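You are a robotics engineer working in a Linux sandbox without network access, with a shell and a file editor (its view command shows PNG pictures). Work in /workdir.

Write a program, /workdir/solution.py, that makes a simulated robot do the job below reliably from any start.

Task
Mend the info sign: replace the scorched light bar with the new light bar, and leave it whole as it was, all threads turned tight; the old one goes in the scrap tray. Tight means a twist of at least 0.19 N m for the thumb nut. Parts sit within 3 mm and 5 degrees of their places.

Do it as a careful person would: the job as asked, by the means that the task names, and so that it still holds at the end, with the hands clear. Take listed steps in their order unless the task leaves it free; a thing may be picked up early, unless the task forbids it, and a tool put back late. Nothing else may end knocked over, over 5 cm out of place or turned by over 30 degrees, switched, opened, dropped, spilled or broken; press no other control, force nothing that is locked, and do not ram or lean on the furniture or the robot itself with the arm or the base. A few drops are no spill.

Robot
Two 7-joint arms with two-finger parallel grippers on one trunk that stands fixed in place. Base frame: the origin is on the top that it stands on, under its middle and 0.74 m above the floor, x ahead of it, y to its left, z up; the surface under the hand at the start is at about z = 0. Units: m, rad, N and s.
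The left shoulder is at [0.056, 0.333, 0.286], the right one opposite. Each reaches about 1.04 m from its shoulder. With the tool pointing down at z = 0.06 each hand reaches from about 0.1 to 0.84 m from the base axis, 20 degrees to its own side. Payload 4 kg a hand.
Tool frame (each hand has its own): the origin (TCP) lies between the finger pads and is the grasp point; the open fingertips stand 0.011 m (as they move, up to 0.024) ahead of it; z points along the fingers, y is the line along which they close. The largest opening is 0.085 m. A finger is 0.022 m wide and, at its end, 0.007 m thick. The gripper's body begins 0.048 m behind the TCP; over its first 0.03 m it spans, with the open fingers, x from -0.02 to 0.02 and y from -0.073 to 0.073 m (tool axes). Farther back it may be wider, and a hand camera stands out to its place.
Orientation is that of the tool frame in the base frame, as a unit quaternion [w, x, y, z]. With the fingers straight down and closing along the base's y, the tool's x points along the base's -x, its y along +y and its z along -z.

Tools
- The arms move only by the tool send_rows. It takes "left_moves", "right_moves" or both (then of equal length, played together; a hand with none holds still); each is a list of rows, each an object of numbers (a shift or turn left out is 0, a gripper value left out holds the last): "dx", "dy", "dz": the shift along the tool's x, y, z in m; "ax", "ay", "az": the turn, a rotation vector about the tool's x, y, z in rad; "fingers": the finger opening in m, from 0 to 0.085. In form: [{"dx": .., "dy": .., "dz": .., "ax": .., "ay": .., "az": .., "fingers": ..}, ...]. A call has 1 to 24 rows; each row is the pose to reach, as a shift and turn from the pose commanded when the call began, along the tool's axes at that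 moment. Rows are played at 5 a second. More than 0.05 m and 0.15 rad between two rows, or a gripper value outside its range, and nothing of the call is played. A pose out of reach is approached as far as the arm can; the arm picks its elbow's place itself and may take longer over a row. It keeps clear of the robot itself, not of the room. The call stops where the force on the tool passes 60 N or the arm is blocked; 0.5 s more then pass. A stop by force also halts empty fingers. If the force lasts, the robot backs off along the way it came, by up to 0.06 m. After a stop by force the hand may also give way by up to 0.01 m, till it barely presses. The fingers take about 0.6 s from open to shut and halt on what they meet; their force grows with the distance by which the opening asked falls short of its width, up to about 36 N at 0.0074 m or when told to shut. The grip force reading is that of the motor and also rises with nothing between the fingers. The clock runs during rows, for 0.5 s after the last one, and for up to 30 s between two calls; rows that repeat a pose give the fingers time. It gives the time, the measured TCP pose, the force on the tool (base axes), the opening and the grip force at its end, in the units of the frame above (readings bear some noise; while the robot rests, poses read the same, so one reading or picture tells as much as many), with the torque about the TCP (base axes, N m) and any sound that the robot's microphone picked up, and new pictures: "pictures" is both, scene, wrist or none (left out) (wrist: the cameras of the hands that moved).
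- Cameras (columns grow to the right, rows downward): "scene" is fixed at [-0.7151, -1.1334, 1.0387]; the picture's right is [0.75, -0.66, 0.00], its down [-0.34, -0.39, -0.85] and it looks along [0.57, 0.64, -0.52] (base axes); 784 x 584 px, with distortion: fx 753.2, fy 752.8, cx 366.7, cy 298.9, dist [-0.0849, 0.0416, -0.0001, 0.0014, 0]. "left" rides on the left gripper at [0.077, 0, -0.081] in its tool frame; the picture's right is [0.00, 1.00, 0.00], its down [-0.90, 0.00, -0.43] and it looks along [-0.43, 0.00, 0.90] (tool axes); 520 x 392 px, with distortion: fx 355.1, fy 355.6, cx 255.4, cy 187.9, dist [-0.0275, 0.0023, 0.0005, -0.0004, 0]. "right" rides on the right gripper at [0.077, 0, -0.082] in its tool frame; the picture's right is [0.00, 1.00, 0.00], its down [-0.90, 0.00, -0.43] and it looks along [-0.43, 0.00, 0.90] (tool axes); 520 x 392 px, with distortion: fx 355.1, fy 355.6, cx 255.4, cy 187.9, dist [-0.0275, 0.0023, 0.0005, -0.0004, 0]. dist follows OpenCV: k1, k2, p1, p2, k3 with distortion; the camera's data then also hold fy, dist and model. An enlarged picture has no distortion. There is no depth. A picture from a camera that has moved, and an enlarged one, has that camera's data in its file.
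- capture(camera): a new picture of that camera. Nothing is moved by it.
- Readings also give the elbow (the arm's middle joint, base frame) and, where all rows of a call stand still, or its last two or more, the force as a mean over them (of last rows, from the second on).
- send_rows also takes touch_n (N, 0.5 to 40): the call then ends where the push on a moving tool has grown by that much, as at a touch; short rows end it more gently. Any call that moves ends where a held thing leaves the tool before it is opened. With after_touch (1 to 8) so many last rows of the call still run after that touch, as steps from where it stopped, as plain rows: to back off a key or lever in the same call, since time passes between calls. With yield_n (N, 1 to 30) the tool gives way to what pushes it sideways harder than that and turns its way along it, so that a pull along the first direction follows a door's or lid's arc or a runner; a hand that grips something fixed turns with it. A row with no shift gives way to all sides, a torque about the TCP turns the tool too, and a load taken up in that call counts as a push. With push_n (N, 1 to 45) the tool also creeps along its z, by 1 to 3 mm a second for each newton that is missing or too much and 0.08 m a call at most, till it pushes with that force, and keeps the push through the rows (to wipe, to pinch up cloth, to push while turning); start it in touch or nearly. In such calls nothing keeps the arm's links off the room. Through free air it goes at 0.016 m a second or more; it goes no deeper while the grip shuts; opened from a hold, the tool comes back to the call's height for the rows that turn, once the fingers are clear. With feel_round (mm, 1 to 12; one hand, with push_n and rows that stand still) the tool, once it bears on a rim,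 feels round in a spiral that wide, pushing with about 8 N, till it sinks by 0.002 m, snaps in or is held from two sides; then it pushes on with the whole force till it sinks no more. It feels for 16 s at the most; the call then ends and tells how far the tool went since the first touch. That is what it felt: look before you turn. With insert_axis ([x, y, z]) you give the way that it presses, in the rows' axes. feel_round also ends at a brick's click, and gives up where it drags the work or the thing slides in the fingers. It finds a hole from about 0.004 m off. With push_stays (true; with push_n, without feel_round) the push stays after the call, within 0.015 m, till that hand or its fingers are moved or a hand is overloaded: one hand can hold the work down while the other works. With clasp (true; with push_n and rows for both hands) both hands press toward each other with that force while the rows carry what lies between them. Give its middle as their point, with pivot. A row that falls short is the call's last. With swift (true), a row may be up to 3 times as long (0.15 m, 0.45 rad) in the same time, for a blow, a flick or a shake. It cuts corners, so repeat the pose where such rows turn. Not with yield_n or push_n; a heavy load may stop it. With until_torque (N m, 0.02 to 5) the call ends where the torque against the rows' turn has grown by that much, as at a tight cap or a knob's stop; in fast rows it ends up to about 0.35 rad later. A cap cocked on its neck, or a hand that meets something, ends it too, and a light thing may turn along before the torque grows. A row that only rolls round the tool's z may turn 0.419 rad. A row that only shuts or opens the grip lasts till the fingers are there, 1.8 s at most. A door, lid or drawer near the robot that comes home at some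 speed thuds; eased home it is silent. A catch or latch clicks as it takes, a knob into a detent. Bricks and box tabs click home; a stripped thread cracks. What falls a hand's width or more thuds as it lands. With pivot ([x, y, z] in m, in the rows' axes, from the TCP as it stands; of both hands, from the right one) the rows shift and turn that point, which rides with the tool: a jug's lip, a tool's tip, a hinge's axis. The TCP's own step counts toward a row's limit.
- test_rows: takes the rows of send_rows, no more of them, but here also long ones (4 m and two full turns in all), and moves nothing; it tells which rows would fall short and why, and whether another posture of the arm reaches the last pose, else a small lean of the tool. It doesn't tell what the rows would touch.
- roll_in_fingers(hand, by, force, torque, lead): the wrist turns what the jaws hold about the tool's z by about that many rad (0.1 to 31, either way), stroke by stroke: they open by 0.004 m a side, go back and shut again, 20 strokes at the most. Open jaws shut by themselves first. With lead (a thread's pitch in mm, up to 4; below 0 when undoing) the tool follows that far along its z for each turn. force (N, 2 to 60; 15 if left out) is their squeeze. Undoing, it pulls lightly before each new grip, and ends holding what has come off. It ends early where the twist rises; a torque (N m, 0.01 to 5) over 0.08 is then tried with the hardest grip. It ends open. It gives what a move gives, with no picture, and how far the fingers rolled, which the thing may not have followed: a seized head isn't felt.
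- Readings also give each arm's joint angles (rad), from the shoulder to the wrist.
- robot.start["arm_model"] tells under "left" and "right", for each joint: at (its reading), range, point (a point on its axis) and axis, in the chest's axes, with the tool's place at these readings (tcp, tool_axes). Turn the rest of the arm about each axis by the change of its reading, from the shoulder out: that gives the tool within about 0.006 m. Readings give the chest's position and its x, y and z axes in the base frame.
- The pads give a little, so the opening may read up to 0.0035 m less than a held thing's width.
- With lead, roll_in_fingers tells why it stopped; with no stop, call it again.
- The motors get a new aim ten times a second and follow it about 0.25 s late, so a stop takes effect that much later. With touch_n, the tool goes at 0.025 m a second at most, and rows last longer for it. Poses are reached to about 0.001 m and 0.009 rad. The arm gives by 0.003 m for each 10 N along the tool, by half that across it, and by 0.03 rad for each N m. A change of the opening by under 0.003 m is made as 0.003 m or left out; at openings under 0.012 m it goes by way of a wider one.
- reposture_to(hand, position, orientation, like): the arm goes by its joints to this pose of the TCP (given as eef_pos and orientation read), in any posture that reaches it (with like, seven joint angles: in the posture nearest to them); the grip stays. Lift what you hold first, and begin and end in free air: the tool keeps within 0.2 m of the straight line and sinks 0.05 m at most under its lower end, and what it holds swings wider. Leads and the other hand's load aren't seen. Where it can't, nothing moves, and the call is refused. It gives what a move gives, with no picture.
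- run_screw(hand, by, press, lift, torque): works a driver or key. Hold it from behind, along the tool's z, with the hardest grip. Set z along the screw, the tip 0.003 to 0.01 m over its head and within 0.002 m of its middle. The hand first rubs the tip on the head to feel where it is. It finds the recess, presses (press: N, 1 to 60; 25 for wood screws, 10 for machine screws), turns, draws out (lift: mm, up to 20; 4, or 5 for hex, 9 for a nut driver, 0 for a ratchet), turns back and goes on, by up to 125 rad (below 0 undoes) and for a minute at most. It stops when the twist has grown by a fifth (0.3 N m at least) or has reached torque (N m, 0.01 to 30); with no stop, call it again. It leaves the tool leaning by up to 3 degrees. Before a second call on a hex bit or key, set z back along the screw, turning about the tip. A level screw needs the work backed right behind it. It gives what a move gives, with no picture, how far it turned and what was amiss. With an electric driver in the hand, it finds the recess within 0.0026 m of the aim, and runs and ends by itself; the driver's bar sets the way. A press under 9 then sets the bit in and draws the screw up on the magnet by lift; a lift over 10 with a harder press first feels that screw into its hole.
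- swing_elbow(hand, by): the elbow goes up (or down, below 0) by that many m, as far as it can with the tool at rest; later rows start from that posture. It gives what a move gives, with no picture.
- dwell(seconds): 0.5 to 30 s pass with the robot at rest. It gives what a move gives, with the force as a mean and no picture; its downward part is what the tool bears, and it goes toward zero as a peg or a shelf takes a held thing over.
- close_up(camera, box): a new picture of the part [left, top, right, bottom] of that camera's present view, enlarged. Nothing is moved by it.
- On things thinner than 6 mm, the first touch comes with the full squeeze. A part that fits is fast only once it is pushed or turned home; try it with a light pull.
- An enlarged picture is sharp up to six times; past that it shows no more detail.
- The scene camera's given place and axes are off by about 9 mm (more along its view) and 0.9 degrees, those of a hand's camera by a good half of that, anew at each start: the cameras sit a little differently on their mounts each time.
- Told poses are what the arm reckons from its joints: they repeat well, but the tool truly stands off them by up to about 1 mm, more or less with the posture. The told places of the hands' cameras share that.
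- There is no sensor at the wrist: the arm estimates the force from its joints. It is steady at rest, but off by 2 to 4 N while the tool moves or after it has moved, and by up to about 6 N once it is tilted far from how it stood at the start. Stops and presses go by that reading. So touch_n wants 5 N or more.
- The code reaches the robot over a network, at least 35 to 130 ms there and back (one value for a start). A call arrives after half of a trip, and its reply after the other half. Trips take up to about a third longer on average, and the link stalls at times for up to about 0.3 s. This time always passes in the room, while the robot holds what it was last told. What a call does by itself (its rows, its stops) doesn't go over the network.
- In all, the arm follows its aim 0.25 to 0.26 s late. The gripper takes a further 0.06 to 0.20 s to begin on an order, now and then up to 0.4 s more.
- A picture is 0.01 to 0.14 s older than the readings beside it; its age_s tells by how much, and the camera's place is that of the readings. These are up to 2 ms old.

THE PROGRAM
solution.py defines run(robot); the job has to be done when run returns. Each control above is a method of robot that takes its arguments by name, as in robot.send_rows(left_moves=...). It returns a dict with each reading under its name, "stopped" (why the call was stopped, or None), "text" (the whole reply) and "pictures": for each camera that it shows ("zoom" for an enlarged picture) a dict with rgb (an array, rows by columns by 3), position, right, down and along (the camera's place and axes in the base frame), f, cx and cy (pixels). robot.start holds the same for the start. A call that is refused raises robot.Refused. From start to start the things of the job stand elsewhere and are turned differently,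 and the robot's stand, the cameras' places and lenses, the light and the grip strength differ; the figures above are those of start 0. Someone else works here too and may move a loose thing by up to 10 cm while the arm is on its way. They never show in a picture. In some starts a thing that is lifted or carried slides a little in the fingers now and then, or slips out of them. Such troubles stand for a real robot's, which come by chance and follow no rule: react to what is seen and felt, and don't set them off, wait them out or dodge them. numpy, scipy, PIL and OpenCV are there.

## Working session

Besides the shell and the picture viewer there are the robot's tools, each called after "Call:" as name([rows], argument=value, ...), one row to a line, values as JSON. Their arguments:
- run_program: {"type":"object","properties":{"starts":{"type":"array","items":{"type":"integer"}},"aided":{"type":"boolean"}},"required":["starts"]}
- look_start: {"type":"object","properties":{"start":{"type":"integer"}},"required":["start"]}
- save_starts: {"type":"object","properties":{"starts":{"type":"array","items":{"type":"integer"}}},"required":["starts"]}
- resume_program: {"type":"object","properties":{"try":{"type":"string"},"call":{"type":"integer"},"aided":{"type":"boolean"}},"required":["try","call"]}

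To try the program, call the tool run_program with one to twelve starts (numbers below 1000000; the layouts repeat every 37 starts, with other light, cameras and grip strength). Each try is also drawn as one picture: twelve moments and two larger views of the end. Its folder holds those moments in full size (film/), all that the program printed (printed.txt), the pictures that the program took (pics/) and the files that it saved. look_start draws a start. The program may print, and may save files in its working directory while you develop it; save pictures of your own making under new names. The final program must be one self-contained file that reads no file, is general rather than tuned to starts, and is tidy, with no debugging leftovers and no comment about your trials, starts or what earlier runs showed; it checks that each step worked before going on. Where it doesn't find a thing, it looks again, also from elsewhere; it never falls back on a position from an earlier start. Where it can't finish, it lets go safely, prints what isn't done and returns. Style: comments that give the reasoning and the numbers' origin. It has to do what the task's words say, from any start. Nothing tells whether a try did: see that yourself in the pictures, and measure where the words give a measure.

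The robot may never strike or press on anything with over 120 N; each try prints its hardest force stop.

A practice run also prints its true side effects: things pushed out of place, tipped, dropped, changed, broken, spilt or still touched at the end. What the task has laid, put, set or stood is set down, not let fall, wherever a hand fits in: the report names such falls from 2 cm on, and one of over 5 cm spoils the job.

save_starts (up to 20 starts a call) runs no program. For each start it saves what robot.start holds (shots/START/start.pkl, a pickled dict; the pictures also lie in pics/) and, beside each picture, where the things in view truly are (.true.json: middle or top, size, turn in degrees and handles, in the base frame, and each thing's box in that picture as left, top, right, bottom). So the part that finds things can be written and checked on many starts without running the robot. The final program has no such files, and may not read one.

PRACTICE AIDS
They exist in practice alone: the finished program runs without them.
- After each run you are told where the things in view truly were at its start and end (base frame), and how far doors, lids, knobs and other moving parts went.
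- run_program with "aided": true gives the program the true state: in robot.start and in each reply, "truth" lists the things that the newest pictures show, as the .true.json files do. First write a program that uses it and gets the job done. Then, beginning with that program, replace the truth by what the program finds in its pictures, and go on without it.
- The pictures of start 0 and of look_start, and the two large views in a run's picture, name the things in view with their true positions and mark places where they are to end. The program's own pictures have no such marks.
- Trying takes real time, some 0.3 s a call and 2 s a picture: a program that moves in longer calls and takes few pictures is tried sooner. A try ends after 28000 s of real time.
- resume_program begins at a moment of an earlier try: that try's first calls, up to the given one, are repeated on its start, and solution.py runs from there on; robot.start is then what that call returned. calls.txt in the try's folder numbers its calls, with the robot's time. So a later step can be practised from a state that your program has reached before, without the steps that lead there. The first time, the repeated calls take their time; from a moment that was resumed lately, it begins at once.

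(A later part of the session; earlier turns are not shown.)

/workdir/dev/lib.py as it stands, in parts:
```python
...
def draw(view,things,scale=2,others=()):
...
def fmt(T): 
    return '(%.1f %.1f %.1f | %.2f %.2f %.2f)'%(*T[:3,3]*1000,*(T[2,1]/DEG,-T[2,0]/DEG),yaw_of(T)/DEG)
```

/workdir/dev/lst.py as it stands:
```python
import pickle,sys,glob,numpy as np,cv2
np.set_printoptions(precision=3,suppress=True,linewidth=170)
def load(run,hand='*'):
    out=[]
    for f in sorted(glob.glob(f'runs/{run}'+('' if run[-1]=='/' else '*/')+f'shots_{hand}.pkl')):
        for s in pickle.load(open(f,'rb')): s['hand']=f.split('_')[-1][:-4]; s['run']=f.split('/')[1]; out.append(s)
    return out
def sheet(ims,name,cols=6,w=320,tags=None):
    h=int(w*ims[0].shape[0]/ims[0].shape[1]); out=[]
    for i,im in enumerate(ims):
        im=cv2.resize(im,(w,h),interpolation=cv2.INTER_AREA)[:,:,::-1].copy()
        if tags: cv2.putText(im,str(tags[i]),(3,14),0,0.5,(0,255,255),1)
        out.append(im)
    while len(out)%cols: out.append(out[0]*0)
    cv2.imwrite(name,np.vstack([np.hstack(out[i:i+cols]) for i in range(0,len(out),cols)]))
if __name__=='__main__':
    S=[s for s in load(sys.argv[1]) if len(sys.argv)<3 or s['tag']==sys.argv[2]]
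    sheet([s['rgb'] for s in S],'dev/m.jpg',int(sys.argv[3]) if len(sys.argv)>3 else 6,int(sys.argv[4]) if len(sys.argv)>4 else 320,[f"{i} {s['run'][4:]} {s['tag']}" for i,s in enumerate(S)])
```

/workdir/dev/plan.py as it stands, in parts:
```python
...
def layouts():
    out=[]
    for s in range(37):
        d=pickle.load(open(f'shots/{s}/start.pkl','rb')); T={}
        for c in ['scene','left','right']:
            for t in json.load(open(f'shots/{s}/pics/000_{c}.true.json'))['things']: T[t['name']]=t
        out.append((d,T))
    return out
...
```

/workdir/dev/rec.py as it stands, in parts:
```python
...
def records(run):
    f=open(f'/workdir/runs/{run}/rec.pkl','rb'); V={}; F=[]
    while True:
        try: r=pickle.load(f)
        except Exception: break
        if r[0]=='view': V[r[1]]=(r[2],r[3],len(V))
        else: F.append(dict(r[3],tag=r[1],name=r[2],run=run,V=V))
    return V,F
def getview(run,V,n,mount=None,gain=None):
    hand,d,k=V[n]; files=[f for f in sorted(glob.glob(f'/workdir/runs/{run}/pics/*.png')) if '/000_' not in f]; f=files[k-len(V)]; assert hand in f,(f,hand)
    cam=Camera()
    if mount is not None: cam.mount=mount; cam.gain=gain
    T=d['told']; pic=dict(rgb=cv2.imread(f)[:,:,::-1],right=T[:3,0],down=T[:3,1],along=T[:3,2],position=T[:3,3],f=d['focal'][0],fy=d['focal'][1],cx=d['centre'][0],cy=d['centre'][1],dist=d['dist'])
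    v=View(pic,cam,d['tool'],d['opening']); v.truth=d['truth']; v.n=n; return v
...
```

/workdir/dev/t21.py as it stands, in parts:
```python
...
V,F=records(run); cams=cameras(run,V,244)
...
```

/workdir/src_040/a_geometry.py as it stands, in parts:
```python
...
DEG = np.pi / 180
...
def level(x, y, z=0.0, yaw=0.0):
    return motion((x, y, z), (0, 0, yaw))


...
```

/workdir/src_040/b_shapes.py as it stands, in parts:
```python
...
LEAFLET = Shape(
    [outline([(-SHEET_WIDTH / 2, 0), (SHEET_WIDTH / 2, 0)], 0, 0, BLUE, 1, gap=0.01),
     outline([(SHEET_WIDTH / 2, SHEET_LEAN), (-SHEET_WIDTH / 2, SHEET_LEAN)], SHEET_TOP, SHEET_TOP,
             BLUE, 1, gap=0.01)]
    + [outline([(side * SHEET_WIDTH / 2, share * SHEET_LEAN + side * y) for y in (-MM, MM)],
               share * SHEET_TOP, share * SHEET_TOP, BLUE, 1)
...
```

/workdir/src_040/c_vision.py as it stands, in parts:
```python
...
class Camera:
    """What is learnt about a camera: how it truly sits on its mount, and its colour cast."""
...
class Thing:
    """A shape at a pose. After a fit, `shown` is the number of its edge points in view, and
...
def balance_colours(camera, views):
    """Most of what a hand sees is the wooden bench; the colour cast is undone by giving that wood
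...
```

```bash
cd /workdir; cat dev/build.py dev/hooks.py dev/ed.py dev/lg.sh dev/ctx.sh dev/ov.py dev/rec.py
```

```text
"build.py final | dev [until] | resume RUN STEP [until]"
import sys,glob,pickle,base64,zlib,re
src=''.join(open(f).read() for f in sorted(glob.glob('/workdir/src/*.py')))
mode=sys.argv[1]; R={}
if mode=='dev' and len(sys.argv)>2: R['until']=int(sys.argv[2])
if mode=='resume':
    run,k=sys.argv[2],int(sys.argv[3]); call=int(re.search(r'^ *(\d+) .*#### step %d '%k,open(f'/workdir/runs/{run}/log.txt').read(),re.M)[1])
    R=dict(k=k,call=call,state=pickle.load(open(f'/workdir/runs/{run}/state_{k}.pkl','rb'))); print('resume',run,'call',call)
    if len(sys.argv)>4: R['until']=int(sys.argv[4])
import os
if os.environ.get('EXP'): R['exp']=open(os.environ['EXP']).read()
if mode!='final':
    src+="\nimport pickle,base64,zlib\n_RESUME=pickle.loads(zlib.decompress(base64.b64decode(%r)))\n"%base64.b64encode(zlib.compress(pickle.dumps(R)))+open('/workdir/dev/hooks.py').read()
open('/workdir/solution.py','w').write(src); compile(src,'solution.py','exec'); print(len(src.split('\n')),'lines')


# ================================================================ development hooks
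import pickle as _pk, os as _os, time as _time, traceback as _tb
np.set_printoptions(precision=2, suppress=True, linewidth=200)
_log = open('log.txt', 'w', buffering=1); _rec = open('rec.pkl', 'wb'); _S = dict(n=0, t=0, truth=[], k=0, job=None)
def _say(*a): print('%4d %6.1f' % (_S['n'], _S['t']), *a, file=_log)
def _fmt(T):
    if T[2, 2] < 0: T = T @ np.diag([-1., 1, -1, 1])
    return '(%.1f %.1f %.1f | %.2f %.2f %.2f)' % (*T[:3, 3] * 1000, T[2, 1] / DEG, -T[2, 0] / DEG, yaw_of(T) / DEG)
class _Proxy:
    def __init__(s, r): s.r = r; s.start = r.start; s.Refused = r.Refused
    def __getattr__(s, name):
        def call(**k):
            try: r = getattr(s.r, name)(**k)
            except s.r.Refused as e: _S['n'] += 1; _say('REFUSED', name, e, k); raise
            _S['n'] += 1; _S['t'] = r.get('time_s', _S['t'])
            if r.get('truth'): t = r['truth']; _S['truth'] = t['things'] if isinstance(t, dict) else t
            if name in ('capture', 'close_up'): return r
            h = k.get('hand') or ('left' if 'left_moves' in k else 'right'); rows = k.get(h + '_moves')
            w, x, y, z = r[h + '_orientation']; T = motion(r[h + '_eef_pos'], Rotation.from_quat([x, y, z, w]).as_rotvec())
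            extra = [l for l in r['text'].split('\n') if l and 'joints allow' not in l and not l.startswith(('stopped in', 'left_', 'right_', 'chest', 'time_s', 'truth'))]
            _say('   ', h[0].upper(), name[:4], '' if not rows else '%dx%s' % (len(rows), {a: round(b, 4) for a, b in rows[-1].items() if abs(b) > 5e-5 or a == 'fingers'}),
                 {a: b for a, b in k.items() if a not in ('left_moves', 'right_moves', 'hand', 'position', 'orientation', 'like')} or '', '->', _fmt(T), 'F', np.array(r[h + '_contact_force']), 'Tz', r[h + '_wrist_torque'][2], 'w', r[h + '_grip_width'],
                 'q', np.array(r[h + '_joint angles']), ('STOP ' + r['stopped'][:110]) if r['stopped'] else '', ('TEXT %s' % extra) if extra else '')
            return r
        return call
def _draw(view, things, others):
    im = cv2.resize(np.clip(view.rgb * view.camera.gain * 255, 0, 255).astype(np.uint8), None, fx=1.5, fy=1.5, interpolation=cv2.INTER_CUBIC)
    for t in things:
        P, px, n, ch, sg = visible_edges(view, t, others)
        if len(P):
            d, st = find_edges(view, px, n, ch, sg, 2 * t.shape.slack)
            for p, dd, ss in zip(px, d, st):
                cv2.circle(im, tuple(np.round(((p + .5) * 1.5 - .5) * 16).astype(int).tolist()), 16, (0, 255, 0) if ss > FAINT and abs(dd) < 1.2 * t.shape.slack else (255, 0, 0), -1, cv2.LINE_AA, 4)
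    return im[:, :, ::-1]
_look = Arm.look
def _look2(s):
    v = _look(s); v.n = _S['n']; _S['last'] = v
    _pk.dump(('view', v.n, s.name, dict(told=v.told, focal=v.focal, centre=v.centre, dist=v.dist, tool=v.tool, opening=v.opening, truth=_S['truth'])), _rec); _rec.flush()
    return v
Arm.look = _look2
_NAMES = {'sign': 'sign housing', 'frame': 'sign frame', 'face': 'sign face', 'new bar': 'new light bar', 'scorched bar': 'scorched light bar'}
def _true(name, pose):
    c = [t for t in _S['truth'] if t['name'] == _NAMES.get(name, name) and 'centre' in t]
    if not c: return ''
    t = min(c, key=lambda t: length(t['centre'] - pose[:3, 3])); return 'TRUE %s z%s y%s t%s' % (np.round(np.array(t['centre'][:2]) * 1000), round(t['foot_top_z'][0] * 1000), t['yaw'], t['tilt'])
_fit = fit; _fits = []
def fit(thing, views, spread=LYING, reach=12, others=(), calibrate=False):
    start = thing.pose; _fit(thing, views, spread, reach, others, calibrate); _fits.append((thing, start, views, spread, others))
    if calibrate: _say('calibrate', len(views), _fmt(thing.pose), 's%.2f n%d' % (thing.support, thing.shown), 'mount', step_between(np.eye(4), views[0].camera.mount) * ([1000] * 3 + [1 / DEG] * 3), _true('sign', thing.pose))
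    return thing
_os.makedirs('ov', exist_ok=True)
def _report(tag, name):
    if not _fits: return
    t, start, views, spread, others = max(_fits, key=lambda f: merit(f[0])); k = len(_fits); _fits.clear(); v = views[-1]
    _say(tag, name, _fmt(t.pose), 'd', step_between(start, t.pose) * ([1000] * 3 + [1 / DEG] * 3), 's%.2f n%d' % (t.support, t.shown), 'fits', k, _true(name, t.pose))
    cv2.imwrite('ov/%04d_%s_%s.jpg' % (v.n, tag, name.replace(' ', '')), _draw(v, [t], others), [cv2.IMWRITE_JPEG_QUALITY, 80])
    _pk.dump(('fit', tag, name, dict(edges=t.shape.edges.astype('f4'), boxes=t.shape.boxes, start=start, pose=t.pose, views=[w.n for w in views], spread=spread, support=t.support, seen=t.shown, mount=v.camera.mount, gain=v.camera.gain, others=[(o.shape.boxes, o.pose) for o in others])), _rec); _rec.flush()
def _wrap(name, namer=None):
    f = getattr(Job, name)
    def g(s, *a, **k):
        if namer: _fits.clear()
        else: _say('==', name, *[getattr(x, 'name', '') for x in a])
        try: r = f(s, *a, **k)
        except Trouble as e:
            if not getattr(e, 'said', 0): e.said = 1; _say('TROUBLE', e)
            raise
        finally:
            if namer: _report(name, namer(*a))
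        if not namer and r is not None:
            _say('  ', name, '=', *[getattr(x, 'name', None) or (_fmt(x) if np.shape(x) == (4, 4) else round(float(x), 4) if np.isscalar(x) else '') for x in (r if isinstance(r, (tuple, list)) else [r])])
        return r
    setattr(Job, name, g)
_wrap('measure', lambda t, *a: t.name); _wrap('check_hold', lambda a, *v: a.load.name if a.load else '')
for _n in 'get_bearings calibrate identify find tell_bars_apart choose close_in lift lower let_go put_down park_load take_out scrap fit_in plan_strokes is_loose unscrew start_thread twist_borne screw_on withdraw turn_nut turn_bar hand_over'.split():
    if hasattr(Job, _n): _wrap(_n)
_refit = Job.refit
def _refit2(s, thing, views, spread, start=None, reach=12):
    if reach != 12: _fits.clear()
    r = _refit(s, thing, views, spread, start, reach)
    if reach != 12: _report('close', thing.name)
    return r
Job.refit = _refit2
_guesses = Job.guesses
def _guesses2(s, *a, **k):
    r = _guesses(s, *a, **k); _say('guesses', *['%s%s s%.2f n%d' % ('bare' * (t.shape is BARE_BAR), _fmt(t.pose), t.support, t.shown) for t in r]); return r
Job.guesses = _guesses2
def _wrapr(name):
    f = getattr(Job, name)
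    def g(s, thing, guess, views):
        r = f(s, thing, guess, views); _say(name, _fmt(r.pose), 'tilt %.0f z-axis' % (tilt_of(r.pose) / DEG), r.pose[:3, 2], 's%.2f n%d' % (r.support, r.shown), _true(thing.name, r.pose))
        cv2.imwrite('ov/%04d_%s.jpg' % (_S['n'], name), _draw(_S['last'], [r], s.things(thing)), [cv2.IMWRITE_JPEG_QUALITY, 80]); return r
    setattr(Job, name, g)
_wrapr('recognise_nut'); _wrapr('recognise_bar')
_tb0 = top_brightness
def top_brightness(pose, views):
    r = _tb0(pose, views); _say('top_brightness %.2f' % r, pose[:3, 2]); return r
_cand = Job.candidates
def _cand2(s, *a, **k):
    r = _cand(s, *a, **k); _say('candidates', *['%s s%.2f n%d' % (_fmt(t.pose), t.support, t.shown) for t in r]); return r
Job.candidates = _cand2
def _state(job):
    things = {n: (t.pose, t.rest, t.lost, getattr(t, 'inside', None), getattr(t, 'seat', None)) for n, t in enumerate([job.sign, job.tray, *job.parts])}
    return dict(things=things, leaflet=job.room.leaflet and job.room.leaflet.pose, lay_by=job.lay_by and job.lay_by.pose, bench=None if job.bench is None else np.packbits(job.bench),
                arms=[(a.camera.mount, a.camera.gain, a.pose, a.joints, a.opening) for a in job.arms])
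_carry = Job.carry_out
def _carry2(s, step):
    _S['job'] = s; _S['k'] += 1
    if _S['k'] <= _RESUME.get('k', 0) - 1: return True
    if _S['k'] > max(_RESUME.get('until', 99), _RESUME.get('k', 0)): return True
    if _S['k'] == _RESUME.get('k'):
        st = _RESUME['state']; s.room.leaflet = Thing(LEAFLET, st['leaflet']); s.lay_by = Thing(FRAME, st['lay_by']); s.bench = np.unpackbits(st['bench'])[:BENCH.xy[..., 0].size].reshape(BENCH.xy.shape[:2]) > 0
        for n, t in enumerate([s.sign, s.tray, *s.parts]): t.pose, t.rest, t.lost, t.inside, t.seat = st['things'][n]
        for a, x in zip(s.arms, st['arms']): a.camera.mount, a.camera.gain, a.pose, a.joints, a.opening = x
    _say('#### step', _S['k'], 'cpu %.0f' % _time.process_time()); _pk.dump(_state(s), open('state_%d.pkl' % _S['k'], 'wb'))
    if _S['k'] == _RESUME.get('k') and _RESUME.get('exp'): exec(_RESUME['exp'], dict(globals(), job=s))
    if _S['k'] > _RESUME.get('until', 99): return True
    r = _carry(s, step)
    if _S['k'] == 1 and s.bench is not None: cv2.imwrite('bench.png', s.bench.T[::-1, ::-1].astype(np.uint8) * 255)
    return r
Job.carry_out = _carry2
_run = run
TRIES = 4
def run(robot):
    p = _Proxy(robot); _S['n'] = _RESUME.get('call', 0)
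    if _RESUME.get('k'):
        p.start = {h + k: v for h in ('left', 'right') for k, v in {'_orientation': [0, 0, 1, 0], '_eef_pos': [0, 0, 0], '_joint angles': [0] * 7, '_contact_force': [0] * 3, '_wrist_torque': [0] * 3, '_grip_width': 0.085}.items()}
    try: _run(p)
    except Exception: _say('CRASH', _tb.format_exc()); print(_tb.format_exc()[-1200:])
    _say('END cpu %.0f' % _time.process_time())
def sub(f,a,b,n=1):
    f='/workdir/src/'+{'a':'a_geometry','b':'b_shapes','c':'c_vision','d':'d_arm','e':'e_job'}[f]+'.py' if len(f)==1 else f
    s=open(f).read(); assert s.count(a)>=1,(f,a); assert n==0 or s.count(a)==1,('ambiguous',f,a); open(f,'w').write(s.replace(a,b))
def between(f,a,b,new):
    f='/workdir/src/'+{'a':'a_geometry','b':'b_shapes','c':'c_vision','d':'d_arm','e':'e_job'}[f]+'.py' if len(f)==1 else f
    s=open(f).read(); i=s.index(a); j=s.index(b,i+1) if b else len(s); open(f,'w').write(s[:i]+new+s[j:])
#!/bin/bash
# lg.sh RUN FROMSTEP TOSTEP [all]
awk -v a=$2 -v b=$3 '/#### step/{k=$5} k>=a&&k<=b' runs/$1/log.txt | if [ -z "$4" ]; then grep -v -E '^ *[0-9]+ +[0-9.]+     [LR] ' ; else sed -e 's/ q \[[^]]*\]//' ; fi | cut -c1-${W:-210}
#!/bin/bash
# ctx.sh RUN FROMCALL TOCALL
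awk -v a=$2 -v b=$3 '$1>=a&&$1<=b' runs/$1/log.txt | grep -v "== let_go\|let_go =\|== lower\|== lift\|== put_down" | sed -e 's/ q \[[^]]*\]//' -e "s/'a[xy]': [-0-9.e]*,\? \?//g" -e 's/  */ /g' | cut -c1-${W:-200}
"ov.py cols width glob..."
import sys,glob,cv2; sys.path.insert(0,'/workdir/dev'); from lst import sheet
F=[f for g in sys.argv[3:] for f in sorted(glob.glob('/workdir/runs/'+g))]
sheet([cv2.imread(f)[:,:,::-1] for f in F],'/workdir/dev/m.jpg',int(sys.argv[1]),int(sys.argv[2]),[f.split('/')[3].replace('start','')+' '+f.split('/')[-1][:-4] for f in F]); print(len(F))
from lib import *
import pickle
np.set_printoptions(precision=2,suppress=True,linewidth=200)
def records(run):
    f=open(f'/workdir/runs/{run}/rec.pkl','rb'); V={}; F=[]
    while True:
        try: r=pickle.load(f)
        except Exception: break
        if r[0]=='view': V[r[1]]=(r[2],r[3],len(V))
        else: F.append(dict(r[3],tag=r[1],name=r[2],run=run,V=V))
    return V,F
def getview(run,V,n,mount=None,gain=None):
    hand,d,k=V[n]; files=[f for f in sorted(glob.glob(f'/workdir/runs/{run}/pics/*.png')) if '/000_' not in f]; f=files[k-len(V)]; assert hand in f,(f,hand)
    cam=Camera()
    if mount is not None: cam.mount=mount; cam.gain=gain
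    T=d['told']; pic=dict(rgb=cv2.imread(f)[:,:,::-1],right=T[:3,0],down=T[:3,1],along=T[:3,2],position=T[:3,3],f=d['focal'][0],fy=d['focal'][1],cx=d['centre'][0],cy=d['centre'][1],dist=d['dist'])
    v=View(pic,cam,d['tool'],d['opening']); v.truth=d['truth']; v.n=n; return v
def fitviews(f): return [getview(f['run'],f['V'],n,f['mount'],f['gain']) for n in f['views']]
def others(f):
    return [Thing(Shape([np.zeros((0,8))],b),p) for b,p in f['others']]
import re
def cameras(run,V,upto):
    "mounts (from the log) and gains (from the first survey) as they were at call upto"
    out={}; hand=None
    for l in open(f'/workdir/runs/{run}/log.txt'):
        m=re.match(r' *(\d+) ',l)
        if not m or int(m[1])>upto: break
        if '== calibrate' in l: hand=l.split()[4]
        if 'mount [' in l: x=np.array(l.split('mount [')[1].split(']')[0].split(),float); out[hand]=motion(x[:3]*MM,x[3:]*DEG)
    for hand in out:
        vs=[getview(run,V,n) for n in list(V)[:8] if V[n][0]==hand]; cam=Camera(); balance_colours(cam,vs); out[hand]=(out[hand],cam.gain)
    return out
```

```bash
cd /workdir; ls runs | tail -15; ls runs/040_start9; cat runs/040_start9/printed.txt; W=260 dev/lg.sh 040_start9 1 1 | head -40; cat dev/lib.py; cat dev/fake.py
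```

```text
037_start0
038_start0
039_start0
040_start1
040_start11
040_start13
040_start17
040_start2
040_start21
040_start25
040_start4
040_start5
040_start6
040_start8
040_start9
calls.txt
film
film.png
log.txt
ov
pics
printed.txt
rec.pkl
solution.py
state_1.pkl
Trying again: the leaflet wasn't found.
Trying again: the leaflet wasn't found.
Trying again: the leaflet wasn't found.
Trying again: the leaflet wasn't found.
Not done: find the things; take off a thumb nut; take off a thumb nut; take off the frame; take out the face; find the scorched bar; put the scorched bar in the tray; fit the new bar; check a good bar; check a good bar; fit the face; fit the frame; screw a thumb nut tight; screw a thumb nut tight; clear the hands.
   0    0.0 #### step 1 cpu 0
   0    0.0 == get_bearings
  23   53.7 candidates (341.1 182.2 -1.5 | 0.02 -0.10 -25.65) s0.97 n555 (101.5 598.9 0.1 | -0.02 -0.04 179.68) s0.19 n574 (700.3 591.4 -0.0 | -0.00 -0.00 1.35) s0.24 n571 (683.6 33.1 0.0 | -0.00 0.03 -92.53) s0.36 n572
  23   53.7 candidates (679.0 133.2 0.1 | 0.12 -0.01 87.94) s0.49 n121 (193.4 116.2 0.0 | -0.01 0.01 -121.07) s0.91 n33 (398.3 312.2 -0.0 | -0.00 0.00 -8.01) s1.00 n7 (850.4 -61.6 -0.0 | -0.00 0.01 86.46) s0.52 n61
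  23   53.7 TROUBLE the leaflet wasn't found
  23   53.7 == get_bearings
  44  106.5 candidates (332.4 192.0 -0.4 | -0.08 0.03 -25.49) s0.96 n578 (101.8 598.9 -0.0 | -0.03 -0.02 179.74) s0.18 n574 (700.1 589.9 -0.1 | 0.00 0.02 0.28) s0.21 n571 (684.3 34.7 -0.1 | -0.01 -0.02 -92.59) s0.36 n572
  44  106.5 candidates (679.7 133.4 0.1 | 0.11 -0.04 87.86) s0.49 n120 (197.9 114.0 0.0 | -0.00 0.00 -121.08) s0.85 n33 (381.2 326.6 -0.0 | -0.00 -0.00 20.92) s0.86 n7 (850.1 -61.1 -0.0 | -0.00 0.01 86.41) s0.47 n59
  44  106.5 TROUBLE the leaflet wasn't found
  44  106.5 == get_bearings
  63  158.8 candidates (341.2 182.2 -1.5 | -0.00 -0.11 -25.63) s0.97 n555 (102.2 598.8 0.1 | 0.02 0.03 -0.27) s0.19 n571 (700.5 589.9 -0.0 | 0.01 0.01 0.29) s0.22 n571 (564.0 -721.3 0.0 | 0.00 -0.00 179.87) s0.33 n414
  63  158.8 candidates (679.2 133.3 0.1 | 0.12 0.02 87.93) s0.50 n121 (168.1 128.3 0.0 | -0.00 0.01 -121.25) s0.90 n31 (382.2 322.0 -0.0 | -0.00 -0.00 16.18) s0.83 n6 (850.7 -66.9 0.0 | 0.00 -0.00 86.62) s0.44 n59
  63  158.8 TROUBLE the leaflet wasn't found
  63  158.8 == get_bearings
  83  212.3 candidates (332.4 192.1 -0.6 | -0.08 0.04 -25.49) s0.96 n578 (102.1 599.0 0.1 | -0.02 -0.03 179.69) s0.18 n574 (700.8 589.9 -0.0 | 0.00 0.00 0.36) s0.21 n571 (721.2 269.7 0.0 | 0.03 0.00 -1.89) s0.29 n467
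  83  212.3 candidates (678.6 132.8 0.2 | 0.19 -0.01 87.97) s0.47 n120 (191.9 117.2 -0.0 | 0.00 0.00 -121.21) s0.88 n32 (381.8 325.1 -0.0 | -0.00 -0.00 19.94) s0.86 n7 (849.7 -66.6 0.0 | -0.00 0.00 86.48) s0.50 n58
  83  212.3 TROUBLE the leaflet wasn't found
  83  212.3 == withdraw
  84  220.3 END cpu 18
import glob,sys,time
for _f in sorted(glob.glob('/workdir/src/*.py')): exec(compile(open(_f).read(),_f,'exec'))
sys.path.insert(0,'/workdir/dev')
from lst import load,sheet
def mkview(s,cam):
    T=np.eye(4); T[:3,:3]=s['R']; T[:3,3]=s['p']; return View(s,cam,T,s['w'])
def true(S,name):
    for s in S:
        t=s['truth']; t=t['things'] if isinstance(t,dict) else t
        for x in t or []:
            if x['name']==name: return level(*x['centre'][:2],0,np.radians(x['yaw']))
def draw(view,things,scale=2,others=()):
    im=np.clip(view.rgb*view.camera.gain*255,0,255).astype(np.uint8); im=cv2.resize(im,None,fx=scale,fy=scale,interpolation=cv2.INTER_CUBIC)
    m=cv2.resize(view.clear,None,fx=scale,fy=scale,interpolation=0); im[(m-cv2.erode(m,None))>0]=(255,0,255)
    for t in things:
        P,px,n,ch,sg=visible_edges(view,t,[o for o in list(things)+list(others) if o is not t])
        if not len(P): continue
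        d,st=find_edges(view,px,n,ch,sg,2)
        for p,nn,dd,ss in zip(px,n,d,st):
            ok=ss>FAINT and abs(dd)<1.2
            cv2.circle(im,tuple(np.round(((p+.5)*scale-.5)*16).astype(int)),int(8*scale+4),(0,255,0) if ok else (255,0,0),-1,cv2.LINE_AA,4)
    return im
def fmt(T): 
    return '(%.1f %.1f %.1f | %.2f %.2f %.2f)'%(*T[:3,3]*1000,*(T[2,1]/DEG,-T[2,0]/DEG),yaw_of(T)/DEG)
"kinematics-only dry run of the job on all layouts"
from lib import *
from plan import layouts
LAY=layouts(); np.set_printoptions(precision=2,suppress=True,linewidth=200)
class Fake:
    class Refused(Exception): pass
    def __init__(s,d): s.start=d; s.t=0; s.notes=[]; s.width=0.025; s.job=None
    def arm(s,n): return s.job.arms[n=='right']
    def reply(s,a,T,q,w,stopped=None):
        x,y,z,ww=Rotation.from_matrix(T[:3,:3]).as_quat(); n=a.name
        return {n+'_eef_pos':T[:3,3],n+'_orientation':[ww,x,y,z],n+'_joint angles':q,n+'_contact_force':[0,0,0],n+'_wrist_torque':[0,0,s.t*0.3],n+'_grip_width':w,'stopped':stopped}
    def reposture_to(s,hand,position,orientation,like):
        a=s.arm(hand); w,x,y,z=orientation; s.t+=abs(np.array(like)-a.joints).max()/0.33+1
        return s.reply(a,motion(position,Rotation.from_quat([x,y,z,w]).as_rotvec()),like,a.opening)
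    def swing_elbow(s,hand,by):
        a=s.arm(hand); return s.reply(a,a.pose,a.postures(a.pose)[0],a.opening)
    def send_rows(s,left_moves=None,right_moves=None,**o):
        a=s.arm('left' if left_moves else 'right'); rows=left_moves or right_moves; w=a.opening; assert len(rows)<=24; s.t+=0.2*len(rows)+0.5
        for r in rows:
            v=[r.get(k,0) for k in ROW_KEYS]; T=a.pose@motion(v[:3],v[3:]); w=r.get('fingers',w) or s.width
            q=a.postures(T)[0]
            if (JOINT_ENDS-abs(q)).min()<0 or q[3]<0.03: s.t>6 and s.notes.append(f'LIMIT {a.name} {q}')
        st=None
        if o.get('touch_n')==6: T=raised(T,0.008+(0.006 if a.load.shape is NUT and T[2,3]>0.05 else 0)); st='touch'
        return s.reply(a,T,a.postures(T)[0],w,st)
Arm.look=lambda s:None
import lib; _G=Job.lower.__globals__; _G['visible_edges']=lambda *a:[[]]
_route=Arm.route
def route(s,g):
    try: r=_route(s,g)
    except Trouble:
        print('route',s.name,fmt(s.pose),fmt(g),s.joints,s.postures(g),'load',s.load and fmt(s.load.pose),'leaf',fmt(s.room.leaflet.pose))
        balls=hand_balls(s.opening)
        if s.load: c=apply(s.hold,s.load.shape.corners()); balls=np.r_[balls,np.c_[c,np.zeros(len(c))]]
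        print(1000*s.clearance(np.linspace(s.joints,s.postures(g)[0],20),balls,s.other.joints,floor=0.068)); raise
    if len(r)>2: s.robot.notes.append(f'via{len(r)-2}')
    return r
Arm.route=route
class J(Job):
    def get_bearings(s):
        s.survey(0.45); T=s.truth
        P=lambda n: level(*T[n]['centre'][:2],0,T[n]['yaw']*DEG)
        s.room.leaflet=Thing(LEAFLET,P('repair leaflet')@level(0,-0.0965))
        s.move_sign(P('sign housing')); s.tray.pose=P('scrap tray'); s.new_bar.pose=P('new light bar') if 'new light bar' in T else level(0.155,-0.609,0,-70*DEG)
        for a in s.arms[::-1]:
            c=s.sign.pose[:3,3]+RIM_Z*UP; n=(len(s.look_round(c,0.32,3,[a])),len(s.look_round(c,0.15,3,[a])))
            if n!=(3,3): s.r.notes.append(f'cal {a.name} {n}')
        x,y=np.moveaxis(BENCH.xy,-1,0)
        s.bench=((x>0)&(y>-0.29)&(y<0.45)) if s.st==11 else ((x>0)&(y>s.sign.pose[1,3]-0.78)&(y<max(0.42,s.sign.pose[1,3]+0.41)))
        s.bench&=apply(inverse(s.room.leaflet.pose),BENCH.points())[...,1]<0.09
        for t in (s.tray,s.new_bar):
            if not s.look_at(t.pose[:3,3],0.2): s.r.notes.append('NOLOOK '+t.name)
        s.lay_by=Thing(FRAME,s.choose_spot(s.frame)[2])
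    def measure(s,t,v): pass
    def check_hold(s,a,v): pass
    def refit(s,t,*a,**k): t.support=1; return t
    def tell_bars_apart(s):
        ys=np.roll(SLOT_YS,s.st)
        for b,y in zip([s.old_bar,*s.good_bars],ys): b.seat=b.inside=level(0,y,SLOT_Z)
        s.new_bar.seat=s.old_bar.seat; s.move_sign(s.sign.pose)
    def close_in(s,arm,part,hold):
        s.r.width=part.width; super().close_in(arm,part,hold)
        s.r.notes.append('%s:%s%s'%(part.name.split()[0][:5],arm.name[0].upper(),'' if 'bar' not in part.name else '(t%d)'%round(np.arccos(-hold[2,2])/DEG)))
    def plan_strokes(s,n):
        r=super().plan_strokes(n)
        if r[2]-r[1]<3.9: s.r.notes.append('sweep%.1f'%(r[2]-r[1]))
        return r
    def choose(s,*a,**k):
        r=super().choose(*a,**k); s.r.notes.append('c%.1f'%r[0]); return r
for st in (map(int,sys.argv[1:]) if len(sys.argv)>1 else range(37)):
    r=Fake(LAY[st][0]); j=J(r); j.r=r; r.job=j; j.truth=LAY[st][1]; j.st=st; t0=time.time(); ok=True
    for name,step in j.steps():
        try: step()
        except Trouble as e: r.notes.append(f'FAIL {name}: {e}'); break
    print(st,'sim %.0f cpu %.0f'%(r.t,time.time()-t0),' '.join(r.notes),flush=True)
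```

```bash
cd /workdir; cat > dev/t30.py <<'E'
from rec import *
run='040_start9'; V,F=records(run); ns=list(V)[:8]
cams={h:Camera() for h in ('left','right')}
vs=[]
for n in ns:
    v=getview(run,V,n); v.camera=cams[V[n][0]]; vs.append(v)
for h in cams: balance_colours(cams[h],[v for v in vs if v.camera is cams[h]])
T=[t for v in vs for t in v.truth if t['name']=='repair leaflet'][0]; print(T)
P=level(*T['centre'][:2],0,T['yaw']*DEG)@level(0,-0.0965)
sheet([draw(v,[Thing(LEAFLET,P)],1) for v in vs],'/workdir/dev/m.jpg',4,480,[str(n) for n in ns])
E
cd dev; python t30.py
```

```text
Traceback (most recent call last):
  File "/workdir/dev/t30.py", line 8, in <module>
    T=[t for v in vs for t in v.truth if t['name']=='repair leaflet'][0]; print(T)
      ~~~~~~~~~~~~~~~~~~~~~~~~~~~~~~~~~~~~~~~~~~~~~~~~~~~~~~~~~~~~~~~^^^
IndexError: list index out of range
```

View /workdir/dev/m.jpg

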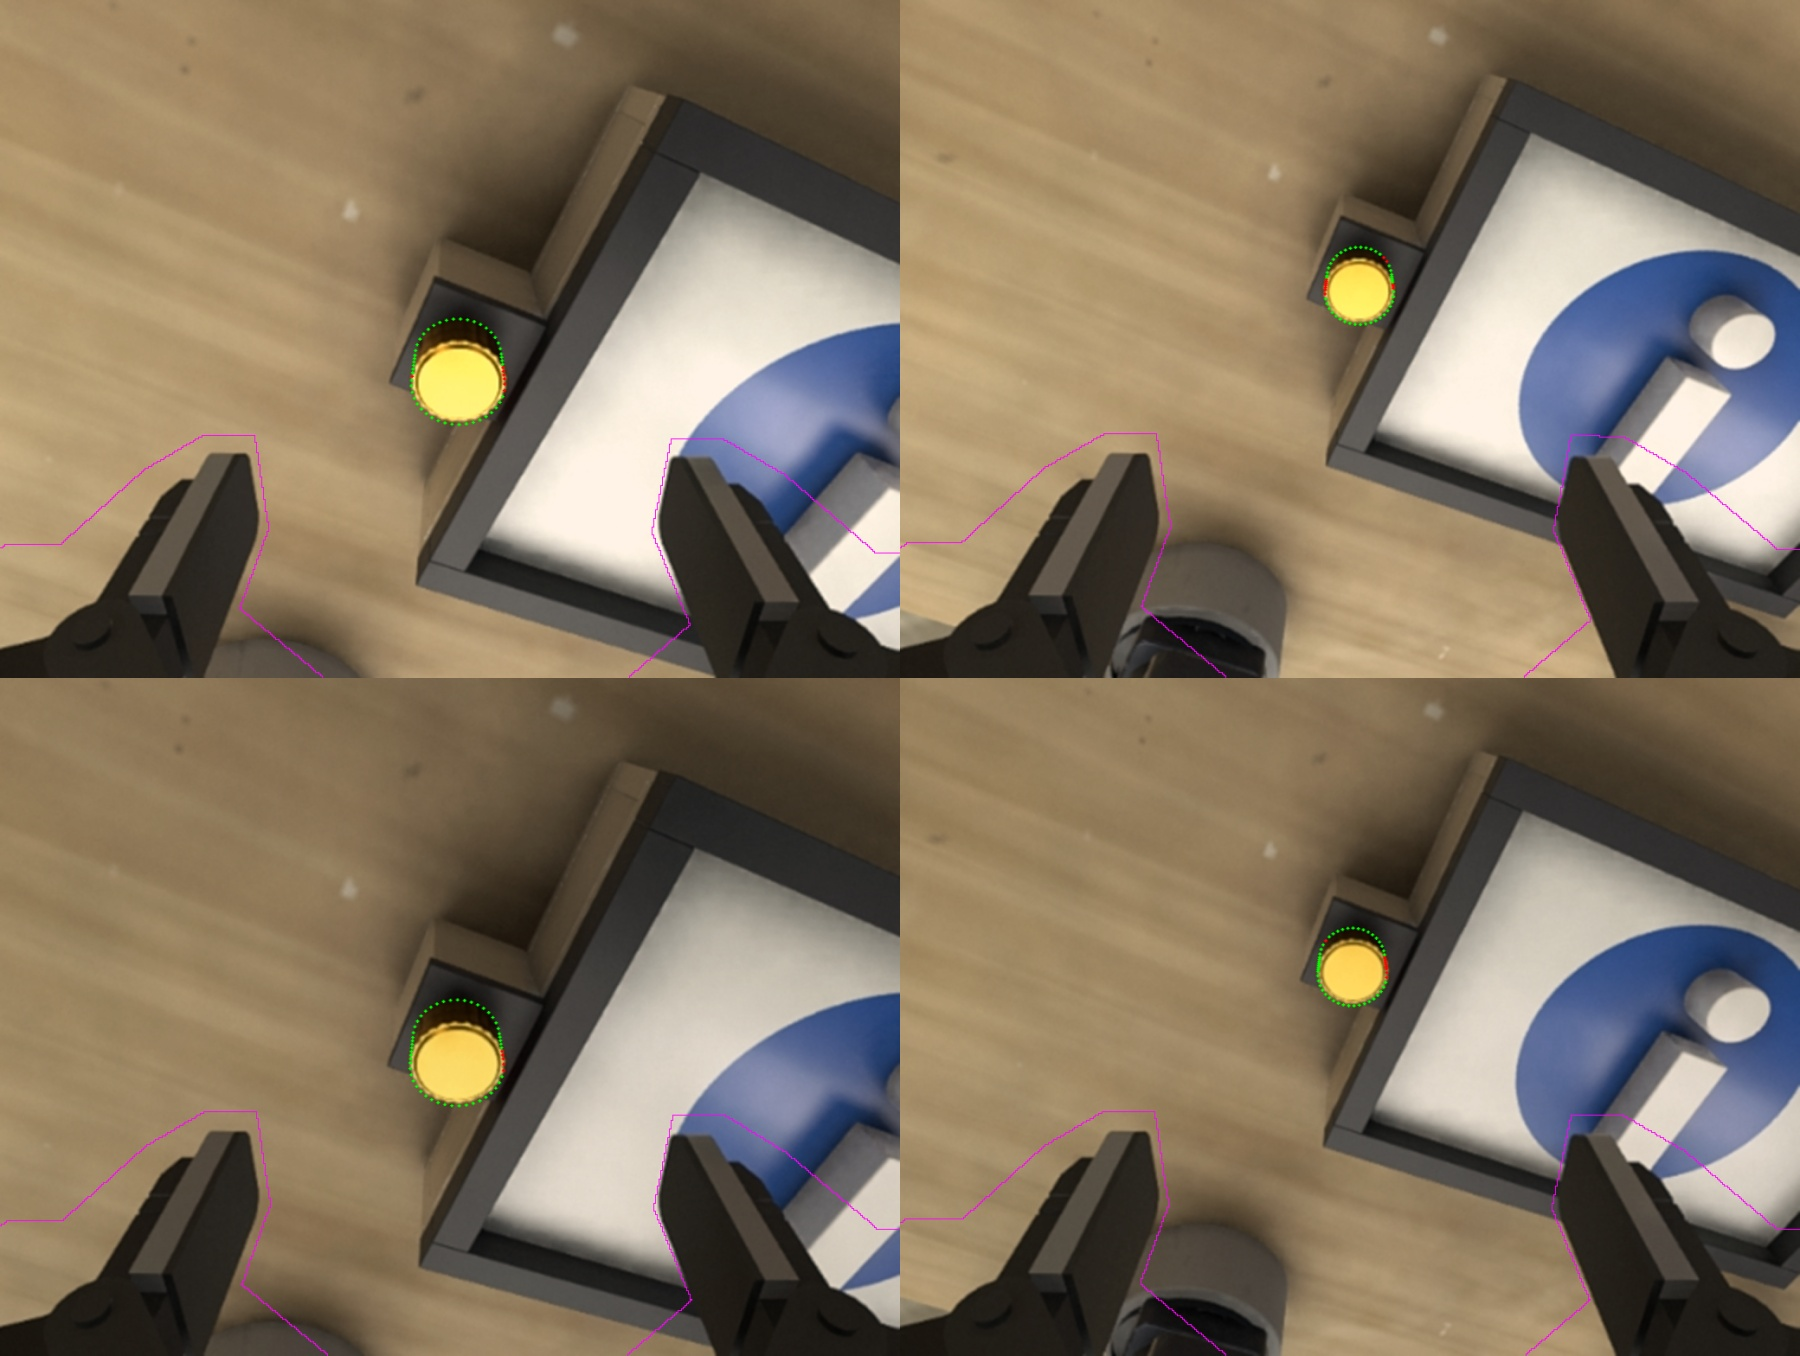

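```bash
cd /workdir; cat > dev/t30.py <<'E'
from rec import *
from plan import layouts
LAY=layouts()
run='040_start9'; V,F=records(run); ns=list(V)[:8]
cams={h:Camera() for h in ('left','right')}
vs=[]
for n in ns:
    v=getview(run,V,n); v.camera=cams[V[n][0]]; vs.append(v)
for h in cams: balance_colours(cams[h],[v for v in vs if v.camera is cams[h]])
T=LAY[9][1]['repair leaflet']; print(T)
P=level(*T['centre'][:2],0,T['yaw']*DEG)@level(0,-0.0965)
sheet([draw(v,[Thing(LEAFLET,P)],1) for v in vs],'/workdir/dev/m.jpg',4,480,[str(n) for n in ns])
for st in range(37):
    T=LAY[st][1]['repair leaflet']; P=level(*T['centre'][:2],0,T['yaw']*DEG)@level(0,-0.0965); print(st,fmt(P))
E
cd dev; python t30.py
```

```text
Traceback (most recent call last):
  File "/workdir/dev/t30.py", line 3, in <module>
    LAY=layouts()
  File "/workdir/dev/plan.py", line 5, in layouts
    d=pickle.load(open(f'shots/{s}/start.pkl','rb')); T={}
                  ~~~~^^^^^^^^^^^^^^^^^^^^^^^^^^^^^
FileNotFoundError: [Errno 2] No such file or directory: 'shots/0/start.pkl'
```

```bash
cd /workdir; python dev/t30.py
```

```text
{'name': 'repair leaflet', 'centre': [0.727, 0.14, 0.133], 'size': [0.42, 0.193, 0.265], 'yaw': -92.0, 'tilt': 0, 'foot_top_z': [0.0, 0.265], 'box': [217, 298, 529, 397]}
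0 (566.4 -192.7 0.0 | 0.00 -0.00 -104.00)
1 (580.4 -13.3 0.0 | 0.00 -0.00 -76.00)
2 (511.0 -61.1 0.0 | 0.00 -0.00 -84.00)
3 (616.9 92.6 0.0 | 0.00 -0.00 -85.00)
4 (574.2 -184.6 0.0 | 0.00 -0.00 -74.00)
5 (589.3 46.4 0.0 | 0.00 -0.00 -101.00)
6 (472.5 -246.7 0.0 | 0.00 -0.00 -89.00)
7 (566.6 -116.6 0.0 | 0.00 -0.00 -92.00)
8 (530.2 -275.8 0.0 | 0.00 -0.00 -72.00)
9 (630.6 143.4 0.0 | 0.00 -0.00 -92.00)
10 (547.7 -235.3 0.0 | 0.00 -0.00 -94.00)
11 (695.6 225.6 0.0 | 0.00 -0.00 -2.00)
12 (599.9 -131.4 0.0 | 0.00 -0.00 -85.00)
13 (586.4 -52.3 0.0 | 0.00 -0.00 -76.00)
14 (600.2 -0.2 0.0 | 0.00 -0.00 -97.00)
15 (475.6 -194.1 0.0 | 0.00 -0.00 -78.00)
16 (581.5 11.7 0.0 | 0.00 -0.00 -91.00)
17 (535.6 -72.9 0.0 | 0.00 -0.00 -93.00)
18 (511.2 -244.8 0.0 | 0.00 -0.00 -83.00)
19 (538.7 -127.1 0.0 | 0.00 -0.00 -81.00)
20 (564.5 78.0 0.0 | 0.00 -0.00 -90.00)
21 (564.3 -152.6 0.0 | 0.00 -0.00 -101.00)
22 (508.0 -194.2 0.0 | 0.00 -0.00 -100.00)
23 (531.6 0.4 0.0 | 0.00 -0.00 -92.00)
24 (595.2 97.8 0.0 | 0.00 -0.00 -97.00)
25 (579.0 -337.1 0.0 | 0.00 -0.00 -84.00)
26 (638.5 -164.0 0.0 | 0.00 -0.00 -90.00)
27 (530.6 55.9 0.0 | 0.00 -0.00 -87.00)
28 (567.6 119.9 0.0 | 0.00 -0.00 -87.00)
29 (574.6 -82.6 0.0 | 0.00 -0.00 -92.00)
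30 (539.6 -23.4 0.0 | 0.00 -0.00 -88.00)
31 (568.6 2.9 0.0 | 0.00 -0.00 -87.00)
32 (592.7 -4.3 0.0 | 0.00 -0.00 -94.00)
33 (609.4 119.4 0.0 | 0.00 -0.00 -98.00)
34 (605.0 109.8 0.0 | 0.00 -0.00 -100.00)
35 (565.0 84.9 0.0 | 0.00 -0.00 -84.00)
36 (609.6 108.6 0.0 | 0.00 -0.00 -88.00)
```

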